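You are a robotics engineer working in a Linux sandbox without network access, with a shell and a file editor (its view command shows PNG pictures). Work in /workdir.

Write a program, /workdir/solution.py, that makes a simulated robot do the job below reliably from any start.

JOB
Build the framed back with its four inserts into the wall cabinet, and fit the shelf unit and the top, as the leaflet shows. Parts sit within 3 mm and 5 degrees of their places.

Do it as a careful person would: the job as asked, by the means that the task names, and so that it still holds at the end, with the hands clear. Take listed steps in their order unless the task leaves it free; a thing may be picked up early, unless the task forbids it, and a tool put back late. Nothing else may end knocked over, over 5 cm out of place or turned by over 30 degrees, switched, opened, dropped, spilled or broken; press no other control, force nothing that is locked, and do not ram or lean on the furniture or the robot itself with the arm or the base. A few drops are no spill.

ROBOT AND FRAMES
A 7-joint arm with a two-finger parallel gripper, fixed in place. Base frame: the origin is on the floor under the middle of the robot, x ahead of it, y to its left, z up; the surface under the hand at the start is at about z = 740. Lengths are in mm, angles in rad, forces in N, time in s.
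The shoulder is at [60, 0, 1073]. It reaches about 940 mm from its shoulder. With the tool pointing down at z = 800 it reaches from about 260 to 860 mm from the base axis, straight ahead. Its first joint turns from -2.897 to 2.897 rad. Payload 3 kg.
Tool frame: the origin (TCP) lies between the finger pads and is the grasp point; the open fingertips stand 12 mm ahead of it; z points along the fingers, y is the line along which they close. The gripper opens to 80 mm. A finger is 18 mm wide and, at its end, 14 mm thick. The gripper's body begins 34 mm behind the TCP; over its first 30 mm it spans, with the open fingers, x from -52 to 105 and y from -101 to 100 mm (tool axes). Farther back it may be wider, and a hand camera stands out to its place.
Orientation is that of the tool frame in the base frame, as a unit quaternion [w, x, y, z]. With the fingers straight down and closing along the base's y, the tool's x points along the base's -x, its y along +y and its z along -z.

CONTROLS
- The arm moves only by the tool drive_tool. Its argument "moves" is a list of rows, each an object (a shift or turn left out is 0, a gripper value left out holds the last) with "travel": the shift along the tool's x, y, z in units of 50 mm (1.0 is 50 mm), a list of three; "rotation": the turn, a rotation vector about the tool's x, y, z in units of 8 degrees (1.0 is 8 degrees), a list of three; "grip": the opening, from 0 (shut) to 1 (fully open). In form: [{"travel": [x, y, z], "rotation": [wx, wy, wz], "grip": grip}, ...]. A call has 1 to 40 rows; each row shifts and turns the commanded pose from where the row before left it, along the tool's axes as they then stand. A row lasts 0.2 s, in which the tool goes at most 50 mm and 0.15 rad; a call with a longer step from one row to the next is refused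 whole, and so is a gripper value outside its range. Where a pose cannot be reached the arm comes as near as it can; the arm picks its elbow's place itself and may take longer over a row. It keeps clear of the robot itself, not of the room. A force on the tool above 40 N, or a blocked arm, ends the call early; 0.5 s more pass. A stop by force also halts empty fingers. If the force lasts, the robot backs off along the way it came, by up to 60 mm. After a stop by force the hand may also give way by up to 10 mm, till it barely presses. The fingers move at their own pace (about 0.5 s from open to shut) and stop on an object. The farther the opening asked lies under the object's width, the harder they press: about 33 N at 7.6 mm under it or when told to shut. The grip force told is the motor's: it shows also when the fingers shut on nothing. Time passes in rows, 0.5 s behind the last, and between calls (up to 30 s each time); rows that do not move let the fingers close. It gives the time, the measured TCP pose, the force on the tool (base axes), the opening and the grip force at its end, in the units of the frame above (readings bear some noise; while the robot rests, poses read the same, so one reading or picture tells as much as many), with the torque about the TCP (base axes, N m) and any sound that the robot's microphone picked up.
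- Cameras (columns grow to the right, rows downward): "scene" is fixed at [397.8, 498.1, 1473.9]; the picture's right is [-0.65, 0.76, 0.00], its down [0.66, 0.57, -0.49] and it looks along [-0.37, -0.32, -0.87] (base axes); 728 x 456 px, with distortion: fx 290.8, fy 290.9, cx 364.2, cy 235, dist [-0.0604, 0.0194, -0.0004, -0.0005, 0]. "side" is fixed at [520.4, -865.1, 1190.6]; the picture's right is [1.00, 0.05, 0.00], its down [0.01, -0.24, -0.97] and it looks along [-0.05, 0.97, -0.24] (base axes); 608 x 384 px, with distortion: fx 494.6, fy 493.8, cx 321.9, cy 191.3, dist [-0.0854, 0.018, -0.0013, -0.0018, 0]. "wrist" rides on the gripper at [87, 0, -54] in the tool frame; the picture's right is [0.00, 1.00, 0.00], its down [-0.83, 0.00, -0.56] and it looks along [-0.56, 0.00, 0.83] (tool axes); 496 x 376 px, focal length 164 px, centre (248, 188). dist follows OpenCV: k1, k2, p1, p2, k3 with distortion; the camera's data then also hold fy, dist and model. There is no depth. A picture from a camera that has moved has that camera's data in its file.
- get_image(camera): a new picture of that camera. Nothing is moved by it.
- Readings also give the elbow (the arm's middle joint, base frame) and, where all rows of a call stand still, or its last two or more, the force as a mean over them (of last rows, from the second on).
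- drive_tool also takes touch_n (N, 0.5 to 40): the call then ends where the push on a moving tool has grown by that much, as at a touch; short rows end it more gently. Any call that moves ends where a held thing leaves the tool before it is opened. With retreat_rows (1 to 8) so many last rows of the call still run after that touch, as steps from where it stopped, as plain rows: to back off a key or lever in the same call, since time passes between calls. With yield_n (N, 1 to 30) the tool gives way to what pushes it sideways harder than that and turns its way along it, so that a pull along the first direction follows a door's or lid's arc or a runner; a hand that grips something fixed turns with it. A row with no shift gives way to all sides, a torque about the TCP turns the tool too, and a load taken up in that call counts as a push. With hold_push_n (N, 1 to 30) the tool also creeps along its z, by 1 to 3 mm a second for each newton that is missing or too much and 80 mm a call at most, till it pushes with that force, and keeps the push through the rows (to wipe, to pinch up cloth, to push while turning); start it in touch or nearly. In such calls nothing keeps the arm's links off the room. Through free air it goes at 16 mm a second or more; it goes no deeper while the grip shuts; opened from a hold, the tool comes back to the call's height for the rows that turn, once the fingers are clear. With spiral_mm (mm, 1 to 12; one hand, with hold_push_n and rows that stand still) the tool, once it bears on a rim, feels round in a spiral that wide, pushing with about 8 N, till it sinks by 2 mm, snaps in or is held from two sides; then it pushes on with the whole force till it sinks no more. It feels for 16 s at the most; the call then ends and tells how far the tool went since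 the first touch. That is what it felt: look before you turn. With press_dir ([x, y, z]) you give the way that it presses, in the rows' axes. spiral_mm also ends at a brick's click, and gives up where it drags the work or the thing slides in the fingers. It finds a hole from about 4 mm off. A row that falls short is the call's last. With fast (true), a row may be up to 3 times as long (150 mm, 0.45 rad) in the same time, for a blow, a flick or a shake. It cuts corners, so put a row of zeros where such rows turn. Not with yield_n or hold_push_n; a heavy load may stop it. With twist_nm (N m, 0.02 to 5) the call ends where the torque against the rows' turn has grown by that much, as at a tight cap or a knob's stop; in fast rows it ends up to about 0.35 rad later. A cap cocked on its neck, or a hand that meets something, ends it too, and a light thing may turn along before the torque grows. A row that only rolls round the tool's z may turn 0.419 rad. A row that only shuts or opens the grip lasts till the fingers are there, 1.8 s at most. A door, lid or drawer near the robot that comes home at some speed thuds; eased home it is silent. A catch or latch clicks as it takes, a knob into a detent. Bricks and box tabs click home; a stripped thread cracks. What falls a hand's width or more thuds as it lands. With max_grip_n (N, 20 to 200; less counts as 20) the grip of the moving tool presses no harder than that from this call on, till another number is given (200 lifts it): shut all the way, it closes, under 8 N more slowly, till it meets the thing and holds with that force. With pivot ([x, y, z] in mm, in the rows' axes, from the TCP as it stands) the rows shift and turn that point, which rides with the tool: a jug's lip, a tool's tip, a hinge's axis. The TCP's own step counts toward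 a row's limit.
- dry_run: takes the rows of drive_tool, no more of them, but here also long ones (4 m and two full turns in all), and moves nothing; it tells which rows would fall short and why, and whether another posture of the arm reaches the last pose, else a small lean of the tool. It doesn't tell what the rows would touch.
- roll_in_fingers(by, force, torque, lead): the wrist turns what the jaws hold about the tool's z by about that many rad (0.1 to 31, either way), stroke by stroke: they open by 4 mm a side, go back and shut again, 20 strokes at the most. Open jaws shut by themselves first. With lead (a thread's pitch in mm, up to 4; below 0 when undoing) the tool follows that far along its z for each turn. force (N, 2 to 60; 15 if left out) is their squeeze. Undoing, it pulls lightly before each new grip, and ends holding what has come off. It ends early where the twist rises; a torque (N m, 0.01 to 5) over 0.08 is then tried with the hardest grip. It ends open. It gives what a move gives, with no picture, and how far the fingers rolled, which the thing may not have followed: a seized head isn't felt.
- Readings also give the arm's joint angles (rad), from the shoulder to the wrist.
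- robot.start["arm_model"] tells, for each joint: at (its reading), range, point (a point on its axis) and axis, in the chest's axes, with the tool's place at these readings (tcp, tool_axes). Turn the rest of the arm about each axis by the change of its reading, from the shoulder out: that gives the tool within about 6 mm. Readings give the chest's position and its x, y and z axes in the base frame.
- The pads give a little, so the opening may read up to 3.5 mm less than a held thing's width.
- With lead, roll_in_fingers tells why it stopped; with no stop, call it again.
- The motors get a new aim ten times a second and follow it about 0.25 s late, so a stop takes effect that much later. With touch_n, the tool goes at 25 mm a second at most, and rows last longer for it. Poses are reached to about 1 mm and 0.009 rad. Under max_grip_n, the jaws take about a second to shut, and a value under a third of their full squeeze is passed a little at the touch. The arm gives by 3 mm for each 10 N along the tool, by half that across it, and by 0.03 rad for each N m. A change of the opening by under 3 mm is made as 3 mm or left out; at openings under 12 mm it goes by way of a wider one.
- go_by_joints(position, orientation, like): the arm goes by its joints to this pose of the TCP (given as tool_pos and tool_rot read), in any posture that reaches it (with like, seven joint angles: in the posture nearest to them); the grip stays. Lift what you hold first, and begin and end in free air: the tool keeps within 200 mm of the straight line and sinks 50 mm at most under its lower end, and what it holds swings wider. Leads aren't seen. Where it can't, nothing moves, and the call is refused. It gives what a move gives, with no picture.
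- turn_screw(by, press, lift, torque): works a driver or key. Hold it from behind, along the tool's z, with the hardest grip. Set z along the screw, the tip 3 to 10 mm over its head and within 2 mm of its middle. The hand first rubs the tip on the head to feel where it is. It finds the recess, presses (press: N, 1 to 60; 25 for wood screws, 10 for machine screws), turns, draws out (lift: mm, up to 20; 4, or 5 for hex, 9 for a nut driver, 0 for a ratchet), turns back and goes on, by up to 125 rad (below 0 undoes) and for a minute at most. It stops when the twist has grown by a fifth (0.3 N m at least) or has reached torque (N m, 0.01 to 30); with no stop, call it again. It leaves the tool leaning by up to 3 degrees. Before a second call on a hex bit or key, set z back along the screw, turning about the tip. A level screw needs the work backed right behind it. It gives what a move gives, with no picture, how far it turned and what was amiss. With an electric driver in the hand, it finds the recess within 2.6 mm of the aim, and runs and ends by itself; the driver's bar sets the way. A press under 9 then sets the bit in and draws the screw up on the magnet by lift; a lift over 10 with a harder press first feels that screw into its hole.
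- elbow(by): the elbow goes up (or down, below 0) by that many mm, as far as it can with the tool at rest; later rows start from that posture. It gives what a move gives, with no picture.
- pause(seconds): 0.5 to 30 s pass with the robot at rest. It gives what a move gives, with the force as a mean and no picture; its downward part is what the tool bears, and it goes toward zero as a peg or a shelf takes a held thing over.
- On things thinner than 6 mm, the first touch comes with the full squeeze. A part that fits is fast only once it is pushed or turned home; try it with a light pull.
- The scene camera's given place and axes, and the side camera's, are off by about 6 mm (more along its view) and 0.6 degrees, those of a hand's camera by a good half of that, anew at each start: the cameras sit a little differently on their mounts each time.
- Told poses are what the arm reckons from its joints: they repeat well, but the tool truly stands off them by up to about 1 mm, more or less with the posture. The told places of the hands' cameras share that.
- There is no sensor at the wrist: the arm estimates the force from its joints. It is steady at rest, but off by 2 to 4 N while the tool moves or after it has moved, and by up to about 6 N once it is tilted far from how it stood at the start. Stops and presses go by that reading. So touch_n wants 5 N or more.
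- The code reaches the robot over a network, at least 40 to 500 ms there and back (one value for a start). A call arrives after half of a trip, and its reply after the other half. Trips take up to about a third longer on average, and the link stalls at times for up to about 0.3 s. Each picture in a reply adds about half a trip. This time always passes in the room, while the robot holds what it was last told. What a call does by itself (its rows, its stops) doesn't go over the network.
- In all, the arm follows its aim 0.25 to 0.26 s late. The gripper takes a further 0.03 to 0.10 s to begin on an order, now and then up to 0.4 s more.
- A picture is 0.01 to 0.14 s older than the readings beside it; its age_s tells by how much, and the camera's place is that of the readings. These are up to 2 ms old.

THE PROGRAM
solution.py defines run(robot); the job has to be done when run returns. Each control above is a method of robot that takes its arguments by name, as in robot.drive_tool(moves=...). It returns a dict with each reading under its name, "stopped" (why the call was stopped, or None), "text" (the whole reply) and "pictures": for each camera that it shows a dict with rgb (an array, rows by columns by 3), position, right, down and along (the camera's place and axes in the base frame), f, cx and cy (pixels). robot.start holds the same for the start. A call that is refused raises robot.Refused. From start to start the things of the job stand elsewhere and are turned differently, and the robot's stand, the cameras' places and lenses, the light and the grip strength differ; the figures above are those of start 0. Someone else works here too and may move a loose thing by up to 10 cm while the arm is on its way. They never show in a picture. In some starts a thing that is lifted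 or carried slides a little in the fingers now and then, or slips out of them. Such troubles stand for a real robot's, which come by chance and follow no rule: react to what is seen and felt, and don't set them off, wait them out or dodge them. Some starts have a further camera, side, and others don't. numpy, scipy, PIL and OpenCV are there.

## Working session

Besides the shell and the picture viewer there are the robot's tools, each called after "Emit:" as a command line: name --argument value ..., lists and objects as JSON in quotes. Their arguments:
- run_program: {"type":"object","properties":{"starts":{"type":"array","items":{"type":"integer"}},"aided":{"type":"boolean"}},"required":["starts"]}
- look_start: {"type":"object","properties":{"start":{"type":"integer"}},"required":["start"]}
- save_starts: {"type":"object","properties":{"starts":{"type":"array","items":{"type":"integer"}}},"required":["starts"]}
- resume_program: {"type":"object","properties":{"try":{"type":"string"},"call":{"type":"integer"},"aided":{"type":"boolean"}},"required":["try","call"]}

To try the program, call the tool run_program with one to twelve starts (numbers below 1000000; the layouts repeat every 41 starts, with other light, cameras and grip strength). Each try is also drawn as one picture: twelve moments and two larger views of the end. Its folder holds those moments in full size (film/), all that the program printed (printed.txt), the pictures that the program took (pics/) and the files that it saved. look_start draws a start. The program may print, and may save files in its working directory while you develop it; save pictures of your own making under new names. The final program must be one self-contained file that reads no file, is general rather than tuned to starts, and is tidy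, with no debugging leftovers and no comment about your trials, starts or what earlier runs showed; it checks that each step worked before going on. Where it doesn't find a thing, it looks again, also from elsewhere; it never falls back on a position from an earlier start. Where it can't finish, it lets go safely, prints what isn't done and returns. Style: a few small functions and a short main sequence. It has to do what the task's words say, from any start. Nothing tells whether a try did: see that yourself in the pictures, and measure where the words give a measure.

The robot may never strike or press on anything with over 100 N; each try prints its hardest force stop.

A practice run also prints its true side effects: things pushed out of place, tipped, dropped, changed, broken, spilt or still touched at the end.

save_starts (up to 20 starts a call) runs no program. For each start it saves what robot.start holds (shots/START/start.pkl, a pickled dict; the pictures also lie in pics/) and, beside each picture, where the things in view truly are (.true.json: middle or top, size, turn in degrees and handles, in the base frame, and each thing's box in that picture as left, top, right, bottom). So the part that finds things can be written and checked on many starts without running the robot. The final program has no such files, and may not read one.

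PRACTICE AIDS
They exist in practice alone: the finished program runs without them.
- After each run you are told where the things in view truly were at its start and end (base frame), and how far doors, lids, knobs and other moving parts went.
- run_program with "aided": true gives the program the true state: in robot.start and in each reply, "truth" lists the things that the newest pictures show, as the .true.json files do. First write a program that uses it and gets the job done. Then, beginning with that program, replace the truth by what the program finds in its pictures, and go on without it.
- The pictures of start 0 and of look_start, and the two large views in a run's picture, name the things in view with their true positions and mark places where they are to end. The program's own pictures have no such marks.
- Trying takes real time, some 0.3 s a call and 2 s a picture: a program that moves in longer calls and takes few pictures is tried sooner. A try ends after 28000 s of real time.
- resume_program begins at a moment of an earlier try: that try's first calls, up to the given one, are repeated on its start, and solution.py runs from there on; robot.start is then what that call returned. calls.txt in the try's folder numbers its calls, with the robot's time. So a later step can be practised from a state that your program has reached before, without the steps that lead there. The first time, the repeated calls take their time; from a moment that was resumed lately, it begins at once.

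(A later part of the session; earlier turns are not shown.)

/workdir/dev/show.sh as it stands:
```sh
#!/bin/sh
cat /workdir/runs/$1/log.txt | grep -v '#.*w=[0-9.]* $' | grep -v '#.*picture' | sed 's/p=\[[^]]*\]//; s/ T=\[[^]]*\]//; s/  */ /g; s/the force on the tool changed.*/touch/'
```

```bash
cd /workdir && cat src/e_planning.py && cat src/d_survey.py
```

```text
# ---------------------------------------------------------------- planning

# Where the fingers may take a part: the thickness between them, the grip's frame, shifts along it and up from it.
GRIPS = {BOTTOM_RAIL: (12, pose(z=22), (0, 25, 50, 75, 100, 120, 136), (0, 3)),
         MID_RAIL: (12, pose(z=18), (0, 25, 50, 75, 95, 110), (0, 7)),
         TOP_RAIL: (12, pose(z=18), (0, 25, 50, 75, 100, 120, 136), (0, 7)),
         STILE: (12, pose(x=-5, z=143), (0, 7), (0, 6, 13)),
         MUNTIN: (12, pose(z=54), (0,), (0, 6)),
         INSERT: (4, pose(z=46), (0, 15, 30, 45), (0, 12)),
         SHELF: (10, pose(x=-67, z=88, rz=90), (0, 18, 32), (0, 4)),
         TOP: (12, pose(y=-46, z=28), (0, 25, 50, 75, 100), (0, 4))}
Hold = collections.namedtuple("Hold", "cost grasp width lean opening joints seat")


def ajar(width):
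    """The opening at which the fingers just clear a part."""
    return max(width + 5, 13)


def standing_grasps(shape):
    width, frame, shifts, rises = GRIPS[shape]
    for x, z, turn, tilt in itertools.product({*shifts, *np.negative(shifts)}, rises, (0, 180), (0, -12, 12, -24, 24, -36, -48)):
        cost = (x / (25 if shape is TOP else 35)) ** 2 + z / 4 + abs(tilt) / 12
        yield cost, frame @ pose(x, 0, z, rz=turn) @ DOWN @ pose(ry=tilt), width


def lying_grasps(shape, turn):
    """From above, or slanting so that the hand can give the part a quarter turn; the fingertips just clear the ground."""
    body = Shape(shape.hull[0]) if shape is SHELF else shape
    for heading in range(0, 360, 90):
        frame = inv(resting(body, pose(rz=heading) @ turn))
        length, width, height = abs((body.high - body.low) @ frame[:3, :3])
        shifts = {0} | {side * (length / 2 - end) for side in (1, -1) for end in (8, 22, 45, 65) if end < length / 2}
        for x, tilt in itertools.product(shifts if width < 72 else (), (0, 20, 42, -48)):
            fingertip = 12 * np.cos(np.radians(tilt)) + 9 * np.sin(np.radians(abs(tilt)))
            z = max(height - 18, fingertip + height / 5)
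            yield abs(x) / 40 + abs(tilt) / 20 - 5, frame @ pose(x, 0, z) @ DOWN @ pose(ry=tilt), width


@functools.cache
def grasps(shape, way):
    """Costs, tool poses in its frame and widths for taking a part that lies in one of the ways; the best first."""
    found = lying_grasps(shape, LIES[way]) if way else standing_grasps(shape)
    return sorted(((cost, grasp, width) for cost, grasp, width in found
                   if gap(Thing(hand(round(ajar(width))), grasp), Thing(shape, np.eye(4))) > 2), key=lambda f: f[0])


def reach(tool, height, opening, scene, limit=np.inf):
    """Cost and posture for coming straight down to a pose from a height; no posture where the cost is over the limit."""
    def tightness(room):
        return max(0, 12 - room) / 3 + max(0, 3 - room) * 3 if room > 0 else np.inf

    base = tightness(hand_room(tool, opening, scene))
    best = (limit - base, None)
    for extra, joints in enumerate(postures(tool) if best[0] > 0 else ()):
        way = [joints]
        while len(way) < 3 and way[-1] is not None:
            way.append(solve(raised(tool, height * len(way) / 2), way[-1]))
        if way[-1] is not None:
            margin = np.minimum(way - JOINT_LOW, JOINT_HIGH - way).min()
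            cost = extra + tightness(arm_room(joints, scene) - 3) + max(0, 0.2 - margin) * 20
            best = min(best, (cost, way[-1]), key=lambda b: b[0])
        if best[0] <= extra + 1:
            break
    return (np.inf, None) if best[1] is None else (base + best[0], best[1])


def descent(tool, height, arm, scene):
    """A posture from which the arm can come straight down to a pose."""
    for things in (scene, []):
        if (joints := reach(tool, height, arm.opening, things)[1]) is not None:
            return joints
    raise Trouble("the place is out of reach")


def take(part, grasp, width, scene, limit):
    """The best way to close on a part with a grasp, or None; on the bench, the hand may be offset or lean sideways."""
    loose, best = not part.carrier and not lie(part.pose), None
    for y, roll in ((0, 0), (1.5, 0), (-1.5, 0), (0, 9), (0, -9), (0, 18), (0, -18))[:7 if loose else 1]:
        lean, opening, extra = pose(y=y, rx=roll), ajar(width) + abs(roll) / 2.2, abs(y) + abs(roll) / 1.5
        if extra < limit:
            cost, joints = reach(part.pose @ grasp @ lean, 90, opening, scene, limit - extra)
            if joints is not None:
                best, limit = Hold(cost + extra, grasp, width, lean, opening, joints, None), cost + extra
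    return best


def on_bench(part, scene):
    """Whether at least the middle half of a part is over the bench."""
    points = apply(inv(first(FURNITURE, scene).pose) @ part.pose, (part.shape.points + part.shape.middle) / 2)
    return ((BENCH_TOP.low - 20 < points) & (points < BENCH_TOP.high + 10))[:, :2].all()


def spots(part, turn, scene):
    """Free places on the bench for a part that is turned so, the nearest first."""
    heading = (part.pose @ inv(LIES[lie(part.pose)]))[:, 0]
    here = pose(*part.middle[:2], BENCH, rz=np.degrees(np.arctan2(heading[1], heading[0])))
    room = 12 if lie(part.pose) else min(8, *(gap(part, thing) - 1 for thing in scene))
    steps = (0, 35, -35, 70, -70, 110, -110, 160, -160, 220, -220, 300, -300)
    for x, y, yaw in sorted(itertools.product(steps, steps, (0, 25, -25, 60, -60, 90)), key=lambda m: norm(np.multiply(m, (1, 1, 2)))):
        spot = Thing(part.shape, here @ pose(x, y, rz=yaw) @ resting(part.shape, turn))
        if on_bench(spot, scene) and all(gap(spot, thing, 13) > room for thing in scene):
            yield spot


def vacant(seats, scene):
    return [seat for seat in seats if all(norm(t.middle - seat.middle) > 35 for t in riders(seat.carrier, scene))]


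def stands(part, scene):
    """Seats in a rack or on the bench in which a quarter turn stands a fallen part upright, or at least on end."""
    shape, way = part.shape, lie(part.pose)
    on_end = way == 1 or (way > 3 and shape not in POSTS)
    turns = LIES[2:4] if on_end else LIES[:1 + (shape in REVERSIBLE)]
    if shape in FLAT or (shape is MID_RAIL and on_end):
        rack = first(POST_RACK if shape in POSTS else INSERT_RACK, scene)
        sockets = [Thing(kind, place, rack) for kind, place in CONTENTS[rack.shape] if kind in (shape, INSERT)]
        return [Thing(shape, raised(socket.place, 6 * (shape is MID_RAIL)) @ resting(shape, turn), rack)
                for socket in vacant(sockets, scene) for turn in turns]
    return [spot for turn in turns for spot in itertools.islice(spots(part, turn, scene), 0, 40, 5)]


def choose_hold(part, seats, scene, limit):
    """The hold that best suits both where a part is and one of its seats, or None; a fallen part's seats are its stands."""
    best, turns = None, (0, 180)[:1 + (part.shape in SYMMETRIC)]
    seats = [Thing(seat.shape, seat.place @ pose(rz=turn), seat.carrier)
             for seat in (stands(part, scene) if lie(part.pose) else seats) for turn in turns]
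    for cost, grasp, width in grasps(part.shape, lie(part.pose)):
        goals = [(seat, goal) for seat in seats if (goal := seat.pose @ grasp)[2, 2] < -0.6]
        hold = cost < limit and goals and take(part, grasp, width, scene, limit - cost)
        for seat, goal in goals if hold else ():
            blind = seat.carrier and ((seat.place @ grasp)[0, 0] * seat.place[0, 3] > 20 or goal[2, 0] > 0.6)
            total = cost + hold.cost + 8 * bool(blind) + 6 * bool(hold.lean[1, 2])
            height = 225 - seat.place[2, 3] if seat.carrier is scene[0] else 70
            if total < limit and (total := total + reach(goal, height, ajar(width), scene, limit - total)[0]) < limit:
                best, limit = hold._replace(cost=total, seat=seat), total
    return best


def free_way(tools, joints, opening, scene):
    """Whether arm and hand have room as the tool goes on from a posture through some poses."""
    for tool in tools:
        joints = solve(tool, joints)
        if joints is None or arm_room(joints, scene) < 5 or hand_room(tool, opening, scene) < 1:
            return False
    return True


def passable(part, hold, spot, height, scene):
    """Whether a held part can go to a spot and be let go there: straight at a height over the bench, or else by the joints."""
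    start, goal = part.pose @ hold.grasp @ hold.lean, spot.pose @ hold.grasp
    if height is None:
        return reach(goal, 90, hold.opening, scene, 15)[1] is not None
    room = min(5, *(gap(part, thing) - 1 for thing in scene))
    tools = between(raised(start, height), raised(goal, height), 15, 6) + [goal, raised(goal, 80)]
    return free_way(tools, hold.joints, hold.opening, scene) and all(
        gap(Thing(part.shape, tool @ inv(hold.grasp)), thing, 6) >= room for tool in tools for thing in scene)


def choose_shift(part, seats, scene, later):
    """How to shift a part, or one beside it, such that it can be taken to its seat in a later scene; or None."""
    later = without(part, later)
    for thing in [part] + [t for t in later if t.shape in GRIPS and not t.carrier and gap(part, t) < 25]:
        way, others = lie(thing.pose), without(thing, scene)
        holds = [hold._replace(cost=hold.cost + cost / 4) for cost, grasp, width in grasps(thing.shape, way)
                 if (hold := take(thing, grasp, width, others, 28))]
        holds.sort(key=lambda hold: hold.cost)
        for spot in spots(thing, LIES[way], others) if holds else ():
            moved, rest = (spot, later) if thing is part else (part, without(thing, later) + [spot])
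            for height, hold in itertools.product((0.5, 50, 130, None), holds[:12]) if choose_hold(moved, seats, rest, 12) else ():
                balanced = thing.shape is not TOP or abs(hold.grasp[0, 3]) < 60
                if (height == 0.5 or balanced) and passable(thing, hold, spot, height, others):
                    return thing, hold, spot, height
    return None


def choose_stroke(part, scene):
    """A posture from which the shut fingers can press on a part, where, and the stroke that takes it farthest into the open."""
    points, best = apply(part.pose, part.shape.points), (0, None)
    rooms = [min(gap(part, thing), 2) - 2.5 for thing in scene]
    length = part.pose[:3, np.argmax(part.shape.high - part.shape.low)] * part.shape.radius
    for angle, far in itertools.product(range(0, 360, 30), (75, 35)):
        stroke = pose(rz=angle)[:3, 0] * far
        way = [Thing(part.shape, pose(*stroke * share) @ part.pose) for share in (0.1, 0.25, 0.5, 0.75, 1)]
        if not on_bench(way[-1], scene) or any(gap(moved, thing, 2) < room for moved in way for thing, room in zip(scene, rooms)):
            continue
        freedom = min(gap(way[-1], thing, 40) for thing in scene) + 150 - max(700, norm((way[-1].middle - SHOULDER)[:2])) / 8
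        for share, heading in itertools.product((0, 0.35, -0.35, 0.7, -0.7), range(0, 360, 45)):
            point = part.middle + share * length
            top = points[norm((points - point)[:, :2], axis=1) < 38, 2].max()
            start, merit = pose(*point[:2], top + 12, rz=heading) @ DOWN, freedom - 20 * abs(share)
            if merit > best[0] and (joints := reach(start, 60, 0, scene, 8)[1]) is not None:
                if free_way(between(start, pose(*stroke - (0, 0, 5)) @ start, 15, 6), joints, 0, scene):
                    best = merit, (joints, start, stroke)
    return best[1]


def choose_part(shape, seats, scene):
    """The loose part of a shape to go next and its hold, if it has a good one: a fallen one, or else the farthest."""
    parts = [t for t in scene if t.shape is shape and t.carrier is not scene[0]]
    parts.sort(key=lambda t: (not lie(t.pose), -norm(t.middle - SHOULDER)))
    for limit, part in itertools.product((15, 28) if shape in FLAT else (15,), parts):
        if hold := choose_hold(part, seats, without(part, scene), limit):
            return part, hold
    return parts[0], None


def overhead(joints, height):
    """The posture with the tool turned about the same way, but at a height and well within reach."""
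    tool = link_poses(joints)[-1]
    radius = np.clip(norm((tool[:3, 3] - SHOULDER)[:2]), 380, 540)
    tool[:3, 3] = viewpoint(bearing(tool[:3, 3]), radius, height)[:3, 3]
    return next((q for turn in (0, 25, -25, 50, -50) if (q := solve(tool @ pose(rz=turn), joints)) is not None), joints)


def room_along(arm, postures, scene):
    """How near arm, hand and load come to anything while they swing through some postures."""
    steps = [q for a, b in zip(postures, postures[1:]) for q in np.linspace(a, b, int(abs(b - a).max() / 0.06) + 1)]
    return min(min(arm_room(q, scene), hand_room(link_poses(q)[-1], arm.opening, scene, arm.load)) for q in steps)


def in_the_open(arm, joints, height, scene):
    """The posture raised straight up till it has room all round and is at least so high, as far as the arm reaches."""
    while link_poses(joints)[-1][2, 3] < BENCH + height or room_along(arm, [joints] * 2, scene) < 30:
        if (higher := solve(raised(link_poses(joints)[-1], 20), joints)) is None:
            break
        joints = higher
    return joints


def travel(arm, goal, scene):
    """Go to a posture: straight up out of a narrow place, by the joints through free air, and straight down."""
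    room, route = 5, None
    for low, high in ((0, 460), (300, 460), (480, 560)):
        start, end = (in_the_open(arm, joints, low, scene) for joints in (arm.joints, goal))
        for stops in ([], [end], [start], [start, end]):
            way = [start, *(overhead(stop, high) for stop in stops), end]
            if room < 26 and (here := room_along(arm, way, scene)) > room:
                room, route = here, way
    print("   travel", round(room), route and len(route), route and [round((link_poses(a)[-1] - link_poses(b)[-1])[2, 3]) for a, b in ((route[0], arm.joints), (route[-1], goal))])
    if not route or (route[0] is not arm.joints and arm.slide(link_poses(route[0])[-1], step=20)):
        raise Unreachable("the arm finds no free way")
    for joints in route[1:]:
        arm.swing(joints)
    if route[-1] is not goal and arm.slide(link_poses(goal)[-1], step=20, touch_n=15):
        raise Unreachable("the hand meets something on its way down")


# ---------------------------------------------------------------- survey

def viewpoint(azimuth, radius, height, heading=0, pitch=0, roll=0):
    """Tool pose in polar coordinates about the shoulder; with heading 0 the camera looks outward."""
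    return (pose(*SHOULDER[:2], BENCH + height, rz=np.clip(azimuth, -95, 95)) @ pose(x=radius, rz=heading)
            @ pose(ry=pitch) @ pose(rx=roll) @ DOWN)


def look_from(arm, tools):
    views = []
    for tool in tools:
        for joints in itertools.islice(postures(tool), 1):
            with contextlib.suppress(Unreachable):
                arm.swing(joints)
                views.append(arm.look())
    return views


def calibrate(arm, carcass, views):
    """Find how the camera sits on the hand, such that all views agree on where the carcass stands."""
    for sigma in ((5, 5, 4, 0.4, 0.4, 0.6), (1.5, 1.5, 1.5, 0.2, 0.2, 0.2), (0.5, 0.5, 0.5, 0.1, 0.1, 0.1)):
        seen = []
        for view in views:
            twin = Thing(CARCASS, carcass.pose)
            if fit(twin, [view], [], sigma) > 0.45:
                edges = Edges(view, twin, [], twin.pose)
                seen.append((view.tool, inv(view.camera) @ twin.pose, edges.jacobian, *edges.errors()[:2]))
        if len(seen) < 4:
            raise Trouble("the carcass is not seen well enough")

        def disagreement(x):
            mount, place = MOUNT @ pose(*x[:6]), carcass.pose @ pose(*x[6:])
            misses = [np.sqrt(weight) * (jacobian @ offset(tool @ mount @ relative, place) - error)
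                      for tool, relative, jacobian, error, weight in seen]
            return np.r_[*misses, x[:6] / (4, 4, 4, 0.4, 0.4, 0.4), (place[2, 3] - BENCH) / 2]

        x = least_squares(disagreement, np.zeros(12), loss="soft_l1", f_scale=0.4).x
        arm.mount[:], carcass.pose = MOUNT @ pose(*x[:6]), carcass.pose @ pose(*x[6:])


def grooves_agree(thing, views, scene):
    """Whether the narrow faces of a rail or stile are darker along their middles just where its model has grooves."""
    shape, total = thing.shape, 0
    length, across = (2, 0) if shape is STILE else (0, 2)
    for rim, inward in ((shape.low, 1), (shape.high, -1)):
        grid = np.zeros((3, 41, 3)) + shape.middle
        grid[..., length] += np.linspace(-0.7, 0.7, 41) * (shape.high - shape.middle)[length]
        grid[..., 1], grid[..., across] = [[-4.3], [0], [4.3]], rim[across] - 0.05 * inward
        sign = 1 if distance(grid[1, 20], shape.boxes) > 1 else -1
        grid = apply(thing.pose, grid)
        for view in views:
            level, weight = view.brightness(grid)
            weight = weight.min(0) * view.unhidden(grid[0], [thing] + scene) * view.unhidden(grid[2], [thing] + scene)
            total += sign * weight ** 4 @ (level[0] / 2 + level[2] / 2 - level[1] - 0.045)
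    return total > 0 or (shape is MID_RAIL and lie(thing.pose) > 1)


def whole(insert, views, scene):
    """Whether a view shows the middle of an insert's face, and no dark line runs along it."""
    x, z = np.meshgrid(np.linspace(-25, 25, 11), np.linspace(19, 50, 32))
    grid, depths = apply(insert.pose, np.dstack([x, 0 * x, z])), [(0, 1)]
    for view in views:
        level, weight = view.brightness(grid)
        if view.unhidden(grid.reshape(-1, 3) + (0, 0, 5), scene).all():
            depths.append((weight.min(), np.median(np.median(level, 0) - level.min(0))))
    print("    crack", np.round(max(depths), 2))
    return max(depths)[1] < 0.15


def apart(thing, scene, slack):
    """Whether a thing keeps out of the bench and all other things, but for some slack."""
    return apply(thing.pose, thing.shape.points)[:, 2].min() > BENCH - 2 * slack and all(
        gap(thing, other, 0) > -slack and distance(apply(inv(other.pose), thing.middle), other.shape.hull) > -2.5
        and norm(thing.middle - other.middle) > 15 for other in scene)


def twins(shape, place):
    """The poses in which a shape has nearly the same outline as in this one."""
    middle, overturned = pose(*shape.middle), place @ resting(shape, LIES[1])
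    if shape in (BOTTOM_RAIL, TOP_RAIL) and lie(place):
        return place, overturned
    place = overturned if shape in REVERSIBLE and lie(place) == 1 else place
    return (place, place @ middle @ pose(rz=180) @ inv(middle))[:1 if shape in (*SYMMETRIC, LEAFLET) else 2]


def locate(thing, guesses, views, others, least=0.8):
    """Place a thing among others at the best of some guesses, each a likeness and a pose; returns whether any is good."""
    best = (least, None)
    for likeness, guess in sorted(guesses, key=lambda guess: -guess[0]):
        level = abs(guess[2, :3]).max() > 0.99999
        for twin in (Thing(thing.shape, place) for place in twins(thing.shape, guess)):
            if likeness + 0.9 > best[0] and apart(twin, others, 8):
                score = [fit(twin, views, others, sigma) for sigma in ((RESTING,) if level else TUMBLED)][-1]
                merit = likeness + score * apart(twin, others, 3.5) - 0.04 * (not level)
                if (thing.shape in (*RAILS, STILE) and not grooves_agree(twin, views, others)
                        or thing.shape is INSERT and lie(guess) > 3 and not whole(twin, views, others)):
                    merit -= 0.5
                print("   ", thing.name, lie(guess), round(likeness, 2), round(merit, 2), twin.middle.round(), twin.pose[2, :3])
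                best = max(best, (merit, twin.pose), key=lambda b: b[0])
    thing.place = best[1]
    return best[1] is not None


def filled(rack, contents):
    """A rack with its contents, as one shape."""
    return Shape([*rack.hull, *(apply(place, box.T).T.round(2) for shape, place in contents for box in shape.hull)])


CONTENTS = {POST_RACK: [(MUNTIN, pose(0, -81, 5)), (MUNTIN, pose(0, -27, 5)),
                        (STILE, pose(0, 27, 5, rz=180)), (STILE, pose(0, 81, 5))],
            INSERT_RACK: [(INSERT, pose(0, y, 3)) for y in (-75, -25, 25, 75)]}


def find_things(views, scene):
    """Add the things that the views show and the scene lacks; returns the names of needed ones that are still missing."""
    centre = apply(pose(*scene[0].middle, rz=bearing(scene[0].middle)), (150, 0, 0))
    missing = []
    for shape in (LEAFLET, TOP, SHELF, INSERT_RACK, POST_RACK, *RAILS, SCRAP):
        if first(shape, scene):
            continue
        contents = CONTENTS.get(shape, ())
        thing = Thing(filled(shape, contents) if contents else shape)
        rest = pose(z=BENCH + 3, rx=-30) if shape is LEAFLET else pose(z=BENCH)
        if locate(thing, candidates(thing.shape, rest, views, centre, 560), views, scene, 1.1 if shape is SCRAP else 0.8):
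            thing.shape = shape
            scene += [thing] + [Thing(part, place, thing) for part, place in contents]
        elif shape is not SCRAP:
            missing.append(NAMES[shape])
    return missing


def find_carcass(arm, scene):
    """Find the carcass and calibrate the camera on it; returns the views taken."""
    azimuth, carcass, views = bearing(arm.pose[:3, 3]), Thing(CARCASS), []
    arm.slide(raised(arm.aim, max(0, BENCH + 390 - arm.pose[2, 3])))
    for turns in ((-36, 0, 36), (-70, -18, 18, 70)):
        views += look_from(arm, [viewpoint(azimuth + a, 420, 390, -a / 2) for a in turns])
        if locate(carcass, candidates(CARCASS, pose(z=BENCH), views, viewpoint(azimuth, 480, 0)[:2, 3], 550), views, scene):
            break
    else:
        raise Trouble("the carcass is not found")
    azimuth, radius = bearing(carcass.middle), norm((carcass.middle - SHOULDER)[:2])
    views += look_from(arm, [viewpoint(azimuth, radius, 320, heading) for heading in (-90, 0, 90, 180)])
    views += look_from(arm, [viewpoint(azimuth + a, min(radius + 200, 640), 400, 180, 20, 0.7 * a) for a in (22, -22)])
    calibrate(arm, carcass, views)
    scene.append(carcass)
    return views


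def survey(arm, scene):
    """Fill the scene with all things on the bench; the carcass leads the list."""
    views = find_carcass(arm, scene)
    for turns in ((), (-30, 30), (15, -15)):
        azimuths = bearing(scene[0].middle) + np.array(turns)
        views += look_from(arm, [viewpoint(a, 600, 390, heading) for a in azimuths for heading in (-80, 0, 80)])
        missing = find_things(views, scene)
        if not missing:
            scene.append(Thing(FURNITURE, first(POST_RACK, scene).pose))
            return
    raise Trouble("not found: " + ", ".join(missing))
```

```bash
cd /workdir && dev/show.sh 035_start278 | cut -c1-170 | head -230
```

```text
 carcass 0 0.41 1.22 [261. 402. 850.] [0. 0.01 1. ]
 carcass 0 0.41 0.72 [266. 411. 843.] [0. 0. 1.]
 leaflet 0 0.28 1.11 [246. 913. 873.] [ 0. -0.49 0.87]
 top 0 0.64 1.56 [394. 508. 759.] [0. 0. 1.]
 shelf unit 0 0.64 1.5 [653. 388. 788.] [ 0. -0. 1.]
 shelf unit 0 0.64 1.32 [653. 387. 788.] [-0. 0. 1.]
 None 0 0.28 1.08 [429. 186. 776.] [0. 0. 1.]
 None 0 0.28 1.07 [429. 186. 776.] [-0. -0. 1.]
 None 0 0.42 1.22 [ -7. 633. 826.] [ 0. -0. 1.]
 None 0 0.42 0.95 [ -6. 633. 826.] [0. 0. 1.]
 bottom rail 0 0.62 0.81 [176. 607. 755.] [-0. 0. 1.]
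 bottom rail 0 0.58 1.5 [-33. 503. 755.] [ 0. -0. 1.]
 middle rail 0 0.51 1.4 [ 81. 619. 754.] [-0. -0. 1.]
 top rail 0 0.62 1.57 [176. 607. 755.] [ 0. -0. 1.]
 split insert 0 0.35 0.73 [566. 107. 743.] [0. 0. 1.]
 split insert 0 0.28 1.02 [662. 410. 742.] [-0. -0. 1.]
 split insert 0 0.26 0.26 [492. 426. 742.] [ 0. -0. 1.]
 split insert 0 0.26 0.26 [294. 582. 742.] [-0. -0. 1.]
 split insert 0 0.23 0.62 [536. 40. 742.] [-0. 0. 1.]
 split insert 0 0.22 0.92 [173. 494. 742.] [-0. 0. 1.]
 split insert 0 0.22 0.22 [571. 430. 742.] [-0. 0. 1.]
== state 28
STEP 0 bottom rail
 hold bottom rail 4.2 [ -25. 0. -22. -0. -0. -180.] [0. 0. 0. 0. 0. 0.]
 travel 40 3 [0, 0]
 travel 40 2 [0, 0]
 watch [('carcass', 0.71), ('bottom rail', 0.97), ('middle rail', 0.96), ('top rail', 0.91)]
 far fit 0.97 [ 0.07 0.48 0.24 0.07 -0.01 -0.09]
 near fit 0.92 [ 0.04 0.03 -0.04 0.07 0.02 0.04]
 gripped 12.2 [ 0.44 0.04 0.01 -0.04 -0.03 0.1 ]
 travel 32 3 [20, 0]
 fit bottom rail 0.86 [-0. 0.24 0.17 -0.02 0.03 -0.03] 0.86 [ 0. 0.24 0.33 -0.02 0.17 -0.03]
 fit carcass 0.92 [ 0.16 0.08 -0.15 0. -0. -0.07] 0.92 [ 0.15 0.1 -0.17 0. -0. -0.08]
 fit bottom rail 0.85 [-0. -0.04 0.08 -0. 0.05 -0. ] 0.85 [ 0. -0.04 0.17 -0. 0.19 -0. ]
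 fit carcass 0.92 [ 0.18 -0.15 -0.14 -0. 0. 0.07] 0.92 [ 0.18 -0.2 -0.12 0. 0. 0.09]
 at [ -2. -10. 15. 0. 0. 3.] [ -1.95 -10.22 15.15 0.04 -0.15 3.12] 
 at [ 1.5 -10. 15. 0. 0. 3. ] [ 1.27 -9.54 15.25 0.04 -0.15 3.23] 
 at [ 1.5 -4. 15. 0. 0. 0. ] [ 2.09 -3.63 15.25 0.04 -0.15 -0.26] 
 at [ 0.5 0.5 15. 0. 0. 0. ] [ 0.19 0.36 15.51 0.1 0. -0.01] 
 fit bottom rail 0.78 [-0. 0.02 0.02 -0.01 0.05 0.01] 0.78 [-0. 0.04 0.04 -0. 0.23 -0.01]
 fit carcass 0.97 [ 0.38 -0.65 0.19 -0. -0. 0.07] 0.97 [ 0.37 -0.67 0.19 -0. -0. 0.09]
 end [-0.61 0.48 15.35 0.04 -0. -0.01] left 15.4
 at [ 0. 0. 14. 0. 0. 0.] [ 0.28 0.79 15.07 0.09 0.05 -0.07] 
 at [0. 0. 2. 0. 0. 0.] [ 0.53 0.27 2.37 0.09 0.05 -0.33] 
 fit bottom rail 0.81 [-0. 0.01 -0.01 -0. 0.05 -0.02] 0.81 [-0. 0.02 0.01 -0. 0.22 -0.02]
 fit carcass 0.96 [ 0.28 -0.11 -0.02 -0. -0. -0.09] 0.96 [ 0.32 -0.04 -0.04 -0. -0. -0.15]
 end [ 0.33 0.25 2.67 0.07 0.03 -0.16] left 2.8
 #65 drive t=113.4 F=[0.4, 0.0, 0.0] w=12.2 stopped in row 4: touch
 at [ 0. 0. -3. 0. 0. 0.] [ 0.36 0.45 0.2 0.09 0.1 -0.1 ] STOP
 fit bottom rail 0.80 [-0. -0.03 -0.02 -0. 0.05 0.02] 0.80 [-0. -0.01 -0.01 0. 0.21 0. ]
 fit carcass 0.96 [ 0.36 -0.25 -0.04 -0. -0. 0.01] 0.96 [ 0.37 -0.35 -0.02 0. 0. 0.05]
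 end [-0. 0.25 0.22 0.05 0.09 -0.14] left 0.5
 travel 40 2 [100, 0]
 seen 0.89 [ 0.03 0.16 -0.17 -0. -0.05 -0.02] [-0.45 -0.17 0.02 0.01 0. 0. ]
== state 74
STEP 1 stile
 hold stile 6.4 [ 12. 0. -143. 0. -12. 0.] [0. 0. 0. 0. 0. 0.]
 travel 40 3 [0, 0]
 watch [('carcass', 0.59), ('top', 0.77), ('top rail', 0.94)]
 far fit 0.81 [ 0.01 0.03 0.13 0.15 0.03 -0.04]
 near fit 0.82 [-0.22 0.09 0.04 0.04 0.05 0.05]
 gripped 12.2 [ 0.18 -0.32 0.41 -0.14 0.24 -0.03]
 travel 35 3 [0, 0]
 slip [ 0. -0.] 0.42 0.40 -0.00
 held [-0. -0.3 -0. -0.01 0. -0. ]
 fit carcass 0.87 [-0.23 0.37 0.18 0. -0. 0.01] 0.87 [-0.23 0.39 0.2 0. 0. 0.02]
 slip [0. 0.4] 0.38 0.46 -0.00
 held [-0. 0.03 -0. -0.01 0. -0. ]
 fit carcass 0.92 [-0.1 0.07 0.25 0. -0. 0.01] 0.92 [-0.12 0.04 0.34 0. -0. 0. ]
 at [ 3. 0. 18. 0. 0. 0.] [ 3.07 0.37 17.91 0.08 0.23 0.09] 
 at [ 3. 0. 15. 0. 0. 0.] [ 2.98 0.57 15.51 0.08 0.23 0.09] 
 at [3. 0. 7. 0. 0. 0.] [ 2.75 -0.15 6.81 0.1 0.22 0.24] 
 held [ 0. 0.03 -0. 0.02 -0. -0. ]
 fit carcass 0.93 [-0. -0.12 0.07 0. -0. -0.01] 0.93 [ 0.01 -0.17 0.11 0. -0. -0.01]
 end [2.69 0.17 7.04 0.11 0.24 0.17] left 7.1
 at [-1. 0. 7. 0. 0. 0.] [-0.78 0.22 6.52 0.11 0.12 0.09] 
 at [-0.5 0. -3. 0. 0. 0. ] [-0.53 -0.6 -0.25 -0.09 0.29 0.11] 
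 held [ 0. 0.22 -0. 0.09 -0. 0. ]
 fit carcass 0.92 [-0.14 -0.25 -0.06 -0. 0. -0.01] 0.92 [-0.16 -0.27 -0.04 0. -0. -0.02]
 end [-0.65 -0.13 -0.19 -0.02 0.27 0.17] left -0.1
 travel 40 2 [20, 0]
 seen 0.51 [ 0.16 0.17 0.12 0.06 -0.1 -0. ] [-0.14 0.24 -0.27 0. 0. -0.01]
== state 112
STEP 2 stile
 hold stile 6.1 [ 12. 0. -156. 0. 0. 0.] [0. 0. 0. 0. 0. 0.]
 travel 32 2 [0, 0]
 watch [('top rail', 0.98)]
 far fit 0.85 [-0.17 -0.12 0.15 0.09 0.01 -0.05]
 near fit 0.88 [ 0.03 0.04 0.04 0.03 0.01 -0.02]
 gripped 11.4 [-0.24 -0.34 -0.18 -0.09 0.07 0.25]
 travel 40 3 [0, 0]
 slip [-0.25 -0. ] 0.51 0.54 +0.00
 held [-0. 0.32 0. 0.13 0. -0.01]
 fit carcass 0.79 [ 0.37 0.11 -0.07 -0. -0. 0.03] 0.79 [ 0.4 0.11 -0.13 -0. -0. 0.03]
 slip [0.25 0.6 ] 0.34 0.34 +0.01
 held [-0. -0.33 0. -0.1 0. -0.04]
 fit carcass 0.90 [-0.21 -0.21 -0.28 0. -0. -0.06] 0.90 [-0.21 -0.21 -0.27 0. -0. -0.07]
 at [-3. 0. 18. 0. 0. 0.] [-3.06 -0.12 18.15 -0.26 -0.05 -0.08] 
 at [-3. 0. 15. 0. 0. 0.] [-3.07 0.16 14.55 -0.26 -0.05 -0.08] 
 at [-3. 0. 7. 0. 0. 0.] [-3.21 -0.02 8.75 -0.26 -0.05 -0.23] 
 held [ 0. -0.37 0. -0.17 0. 0.06]
 fit carcass 0.92 [-0.2 -0.05 0.55 0. -0. 0.02] 0.91 [-0.22 -0.08 0.68 0. -0. 0.03]
 end [-3.04 0.01 8.21 -0.35 -0.08 -0.07] left 8.3
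 at [1. 0. 7. 0. 0. 0.] [-0.09 0.86 8.24 -0.06 0.24 -0.03] 
 #140 drive t=254.7 F=[0.4, -1.6, -0.6] w=11.4 stopped in row 3: touch
 at [ 0.5 0. -3. 0. 0. 0. ] [-0.22 1.14 8.13 0.05 0.29 -0.03] STOP
 #142 drive t=259.4 F=[-1.0, -1.5, 2.6] w=11.8 stopped in row 4: touch
 at [ 0.5 0. -3. 0. 0. 0. ] [ 0.74 1.55 7.98 0.04 0.03 -0.03] STOP
 held [-0. -1.19 0. -0.42 0. -0. ]
 fit carcass 0.91 [ 0.25 -0.13 0.11 0. -0. 0.17] 0.91 [ 0.23 -0.19 0.19 0. -0. 0.22]
 end [ 0.19 0.04 7.86 -0.32 0.08 -0.22] left 7.9
 RETRY
 at [ 1. -0.9 14.92 0. 0. 0. ] [ 1.45 -1.33 14.75 -0.1 -0.34 -0.21] 
 at [ 1. -0.9 11.92 0. 0. 0. ] [ 1.37 -0.43 11.96 0.05 -0.4 -0.21] 
 at [ 1. -0.9 7. 0. 0. 0. ] [ 1.75 -0.91 7.96 0.05 -0.4 -0.21] 
 #149 drive t=266.6 F=[3.1, 0.8, -1.2] w=11.4 stopped in row 2: touch
 at [ 0.5 -0.9 -3. 0. 0. 0. ] [ 1.56 -0.76 7.85 -0.1 -0.34 -0.21] STOP
 #151 drive t=271.2 F=[0.9, -1.2, -1.5] w=11.4 stopped in row 3: touch
 at [ 0.5 -0.9 -3. 0. 0. 0. ] [ 1.14 -0.16 7.54 0.01 -0.3 -0. ] STOP
 held [-0. 0.04 -0. 0.01 0. 0.03]
 fit carcass 0.93 [ 0.2 -0.03 -0.12 0. -0. -0. ] 0.94 [ 0.32 0.09 -0.3 0. -0. -0.03]
 end [ 1.23 -0.84 7.66 0.07 -0.29 0.06] left 7.7
 RETRY
 at [ 1. 0.7 14.74 0. 0. 0. ] [ 0.27 -0.72 14.88 -0.17 0.12 0.04] 
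 at [ 1. 0.7 11.74 0. 0. 0. ] [ 0.5 -0.16 11.69 -0.28 0.07 0.04] 
 at [1. 0.7 7. 0. 0. 0. ] [ 0.56 0.49 7.68 -0.17 0.12 0.04] 
 #158 drive t=278.4 F=[0.4, -0.3, -0.4] w=11.4 stopped in row 3: touch
 at [ 0.5 0.7 -3. 0. 0. 0. ] [ 0.62 0.13 7.59 -0.28 0.07 0.04] STOP
 #160 drive t=283.1 F=[-1.5, 0.0, -1.2] w=11.4 stopped in row 3: touch
 at [ 0.5 0.7 -3. 0. 0. 0. ] [ 0.21 1.01 7.45 -0.11 0.27 0.04] STOP
 held [-0. -0.32 0. -0.12 0. -0.03]
 fit carcass 0.88 [ 0.6 -0.75 -0.27 0. -0. 0.23] 0.91 [ 0.56 -0.89 -0.23 0. -0. 0.32]
 end [-0.82 0.34 7.73 -0.19 0.23 -0.22] left 7.8
 RETRY
 at [ 2. -0.4 14.8 0. 0. 0. ] [ 1.88 -0.1 14.92 -0. -0.25 0.03] 
 at [ 2. -0.4 11.8 0. 0. 0. ] [ 2.83 -0.15 11.41 0.1 -0.21 -0.08] 
 at [ 2. -0.4 7. 0. 0. 0. ] [ 2.81 -0.47 7.62 -0. -0.25 -0.23] 
 #167 drive t=290.6 F=[-0.3, -0.9, -1.2] w=11.8 stopped in row 3: touch
 at [ 1.5 -0.4 -3. 0. 0. 0. ] [ 2.16 -0.26 7.5 -0.05 -0.15 -0.23] STOP
 #169 drive t=295.5 F=[0.8, 0.1, -0.9] w=11.8 stopped in row 4: touch
 at [ 1.5 -0.4 -3. 0. 0. 0. ] [ 2.42 0.89 7.3 0.31 -0.12 0.18] STOP
 held [-0. -0.97 0. -0.36 0. -0.03]
 fit carcass 0.94 [ 0.57 -1.33 -0.35 0. -0. 0.27] 0.95 [ 0.38 -1.68 -0.02 0. -0. 0.44]
 end [ 0.9 0.12 7.65 -0. -0.17 -0.06] left 7.7
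 RETRY
 at [ 0. -0.4 14.7 0. 0. 0. ] [-0.85 -1.03 15.18 -0.19 0.2 -0.01] 
 at [ 0. -0.4 11.7 0. 0. 0. ] [ 0.33 -0.35 11.88 -0.19 0.2 -0.01] 
 at [ 0. -0.4 7. 0. 0. 0. ] [ 0.12 -0.57 7.38 -0.19 0.2 -0.01] 
 #176 drive t=302.6 F=[-0.3, 0.7, 0.0] w=11.8 stopped in row 3: touch
 at [-0.5 -0.4 -3. 0. 0. 0. ] [-0.05 -0.56 7.27 -0.34 0.26 -0.01] STOP
 #178 drive t=307.3 F=[1.2, -1.1, -0.4] w=11.8 stopped in row 3: touch
 at [-0.5 -0.4 -3. 0. 0. 0. ] [-0.18 -0.16 7.08 -0.19 0.2 -0.01] STOP
 held [-0. 0.35 0. 0.12 0. -0.06]
 fit carcass 0.95 [ 0.04 -0.01 0.2 0. -0. 0.05] 0.96 [-0.09 -0.18 0.45 0. -0. 0.11]
 end [-0.25 -0.57 6.86 0.02 0.31 -0.16] left 6.9
 RETRY
 at [ 0.5 -1.7 13.94 0. 0. 0. ] [ 1.06 -1.2 14.56 0.22 -0.18 -0.13] 
 at [ 0.5 -1.7 10.94 0. 0. 0. ] [ 1.2 -1.2 11.06 0.22 -0.18 -0.13] 
 #184 drive t=313.4 F=[-0.1, -1.4, 0.6] w=11.8 stopped in row 4: touch
 at [ 0.5 -1.7 -3. 0. 0. 0. ] [ 1.2 -1.06 6.66 0.22 -0.18 -0.13] STOP
 #186 drive t=318.2 F=[1.9, -1.2, -1.8] w=11.4 stopped in row 3: touch
 at [ 0.5 -1.7 -3. 0. 0. 0. ] [ 1.2 -1.06 6.46 0.22 -0.18 -0.13] STOP
 held [-0. 0.61 0. 0.23 0. -0. ]
 fit carcass 0.94 [ 0.21 -0.67 0.25 0. -0. 0.24] 0.94 [ 0.18 -0.78 0.39 0. -0. 0.31]
 end [ 0.31 -0.85 6.21 0.39 -0.15 -0.43] left 6.3
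 RETRY
 at [ 3. 0. 13.29 0. 0. 0. ] [ 1.92 -0.71 13.15 -0.3 0.12 0.15] 
 at [ 3. 0. 10.29 0. 0. 0. ] [ 2.75 -0.1 10.65 -0.3 0.11 0.25] 
 #192 drive t=324.5 F=[0.2, -2.0, 2.2] w=11.4 stopped in row 5: touch
 at [ 3. 0. -3. 0. 0. 0.] [ 2.66 0.09 5.95 -0.3 0.12 0.15] STOP
 #194 drive t=329.3 F=[1.2, -0.3, -0.3] w=11.8 stopped in row 4: touch
 at [ 3. 0. -3. 0. 0. 0.] [ 3.19 1.01 5.75 -0.05 0.1 0.15] STOP
 held [-0. -0.47 0. -0.16 0. -0. ]
 fit carcass 0.94 [ 1.35 -2.28 -0.31 -0. -0. 0.64] 0.94 [ 1.14 -2.77 0.08 0. -0. 0.9 ]
 end [ 0. -0.29 6.15 -0.19 0.14 -0.48] left 6.2
 RETRY
 at [-2. 0. 13.2 0. 0. 0. ] [-1.99 1.14 13.71 0.4 -0.14 -0.03] 
 at [-2. 0. 10.2 0. 0. 0. ] [-1.42 0.01 10.42 0.29 -0.18 -0.03] 
 #200 drive t=335.7 F=[-0.3, -0.6, 1.5] w=11.4 stopped in row 4: touch
 at [-2. 0. -3. 0. 0. 0.] [-1.83 0.43 6.31 0.4 -0.14 -0.03] STOP
 #202 drive t=340.6 F=[-1.4, -0.2, -0.4] w=11.8 stopped in row 4: touch
 at [-2. 0. -3. 0. 0. 0.] [-1.72 0.45 6.19 0.25 -0.08 -0.03] STOP
 held [ 0. 0.7 0. 0.24 -0. 0.01]
 fit carcass 0.86 [-0.31 -0.14 0.08 0. -0. 0.13] 0.86 [-0.34 -0.2 0.2 0. -0. 0.18]
 end [-2.85 -1.27 6.17 0.06 0.14 -0.09] left 6.2
 RETRY
! put back
 travel 40 3 [0, 0]
 slip [-0.25 3. ] 0.57 0.40 +0.07
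 held [-0. 0.44 0. 0.26 0. -0.05]
 slip [-0.25 3. ] 0.55 0.47 +0.08
 held [-0. 0.04 0. -0. 0. -0.01]
 at [ 0. 0. 18. 0. 0. 0.] [-0.39 0.35 18.04 -0. 0.02 -0.07] 
 at [ 0. 0. 15. 0. 0. 0.] [-0.03 -0.15 15.24 -0. 0.02 -0.07] 
 #219 drive t=375.8 F=[-1.2, -1.6, 1.0] w=11.4 stopped in row 3: touch
 at [ 0. 0. -3. 0. 0. 0.] [-0.67 0.21 11.74 -0. 0.02 -0.07] STOP
 #221 drive t=380.5 F=[-1.8, -0.9, -0.2] w=11.4 stopped in row 3: touch
 at [ 0. 0. -3. 0. 0. 0.] [-0.81 0.35 11.54 -0. 0.02 -0.07] STOP
 held [ 0. 1.65 0.01 0.62 0. -0.04]
 end [-0.28 -1.82 11.55 -0.5 0.08 -0.07] left 11.6
 RETRY
 at [ 0. -0.9 18.62 0. 0. 0. ] [ 0.48 -1.92 18.08 -0.1 0.24 -0.12] 
 at [ 0. -0.9 15.62 0. 0. 0. ] [ 0.2 -1.21 15.58 -0.1 0.24 -0.12] 
 #227 drive t=386.6 F=[-1.0, -1.2, 0.1] w=11.4 stopped in row 4: touch
 at [ 0. -0.9 -3. 0. 0. 0. ] [ 0.2 -1.07 11.48 -0.1 0.24 -0.12] STOP
 #229 drive t=391.3 F=[-0.3, -0.8, -0.5] w=11.8 stopped in row 3: touch
 at [ 0. -0.9 -3. 0. 0. 0. ] [ 0.11 -0.25 11.36 0.2 0.12 -0.12] STOP
 held [-0. 1.82 0.01 0.68 0. -0.01]
 end [ 0.05 -2.02 11.38 -0.5 0.04 -0.01] left 11.4
 RETRY
 at [ 0. 0.7 18.44 0. 0. 0. ] [ 0.92 0.31 17.43 0.01 -0.18 0.29] 
 at [ 0. 0.7 15.44 0. 0. 0. ] [ 0.64 1.29 15.03 0.01 -0.18 0.33] 
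 #235 drive t=397.2 F=[1.6, -0.1, 0.7] w=11.8 stopped in row 3: touch
 at [ 0. 0.7 -3. 0. 0. 0. ] [ 0.07 1.43 11.13 0.01 -0.18 0.33] STOP
 #237 drive t=401.9 F=[0.2, -2.0, 2.7] w=11.8 stopped in row 3: touch
 at [ 0. 0.7 -3. 0. 0. 0. ] [ 0.19 0.72 11.32 -0.09 -0.22 0.33] STOP
 held [-0. 0.42 -0. 0.18 0. -0.02]
 end [ 0.33 0.54 11.33 -0.17 -0.21 0.32] left 11.4
 RETRY
 at [ 1. -0.4 18.4 0. 0. 0. ] [ 1.98 -0.98 17.84 -0.16 -0.17 -0.18] 
 at [ 1. -0.4 15.4 0. 0. 0. ] [ 0.85 -0.7 14.94 -0.16 -0.17 -0.18] 
 #243 drive t=407.8 F=[0.4, -1.5, 3.2] w=11.8 stopped in row 4: touch
 at [ 1. -0.4 -3. 0. 0. 0. ] [ 0.43 -0.27 11.14 -0.16 -0.17 -0.18] STOP
 #245 drive t=412.6 F=[0.0, -2.6, 1.2] w=11.8 stopped in row 4: touch
 at [ 1. -0.4 -3. 0. 0. 0. ] [-1.74 0.48 11.27 -0.17 0.44 -0.17] STOP
 held [-0. 0.18 -0. 0.07 0. -0.04]
 end [ 0.25 0.3 11.13 -0. -0.04 -0.17] left 11.1
 RETRY
 at [-1. -0.4 18.14 0. 0. 0. ] [ 0.59 -1.26 17.72 -0.03 -0.09 -0.15] 
 at [-1. -0.4 15.14 0. 0. 0. ] [-0.61 -0.77 15.12 -0.03 -0.09 -0.15] 
```

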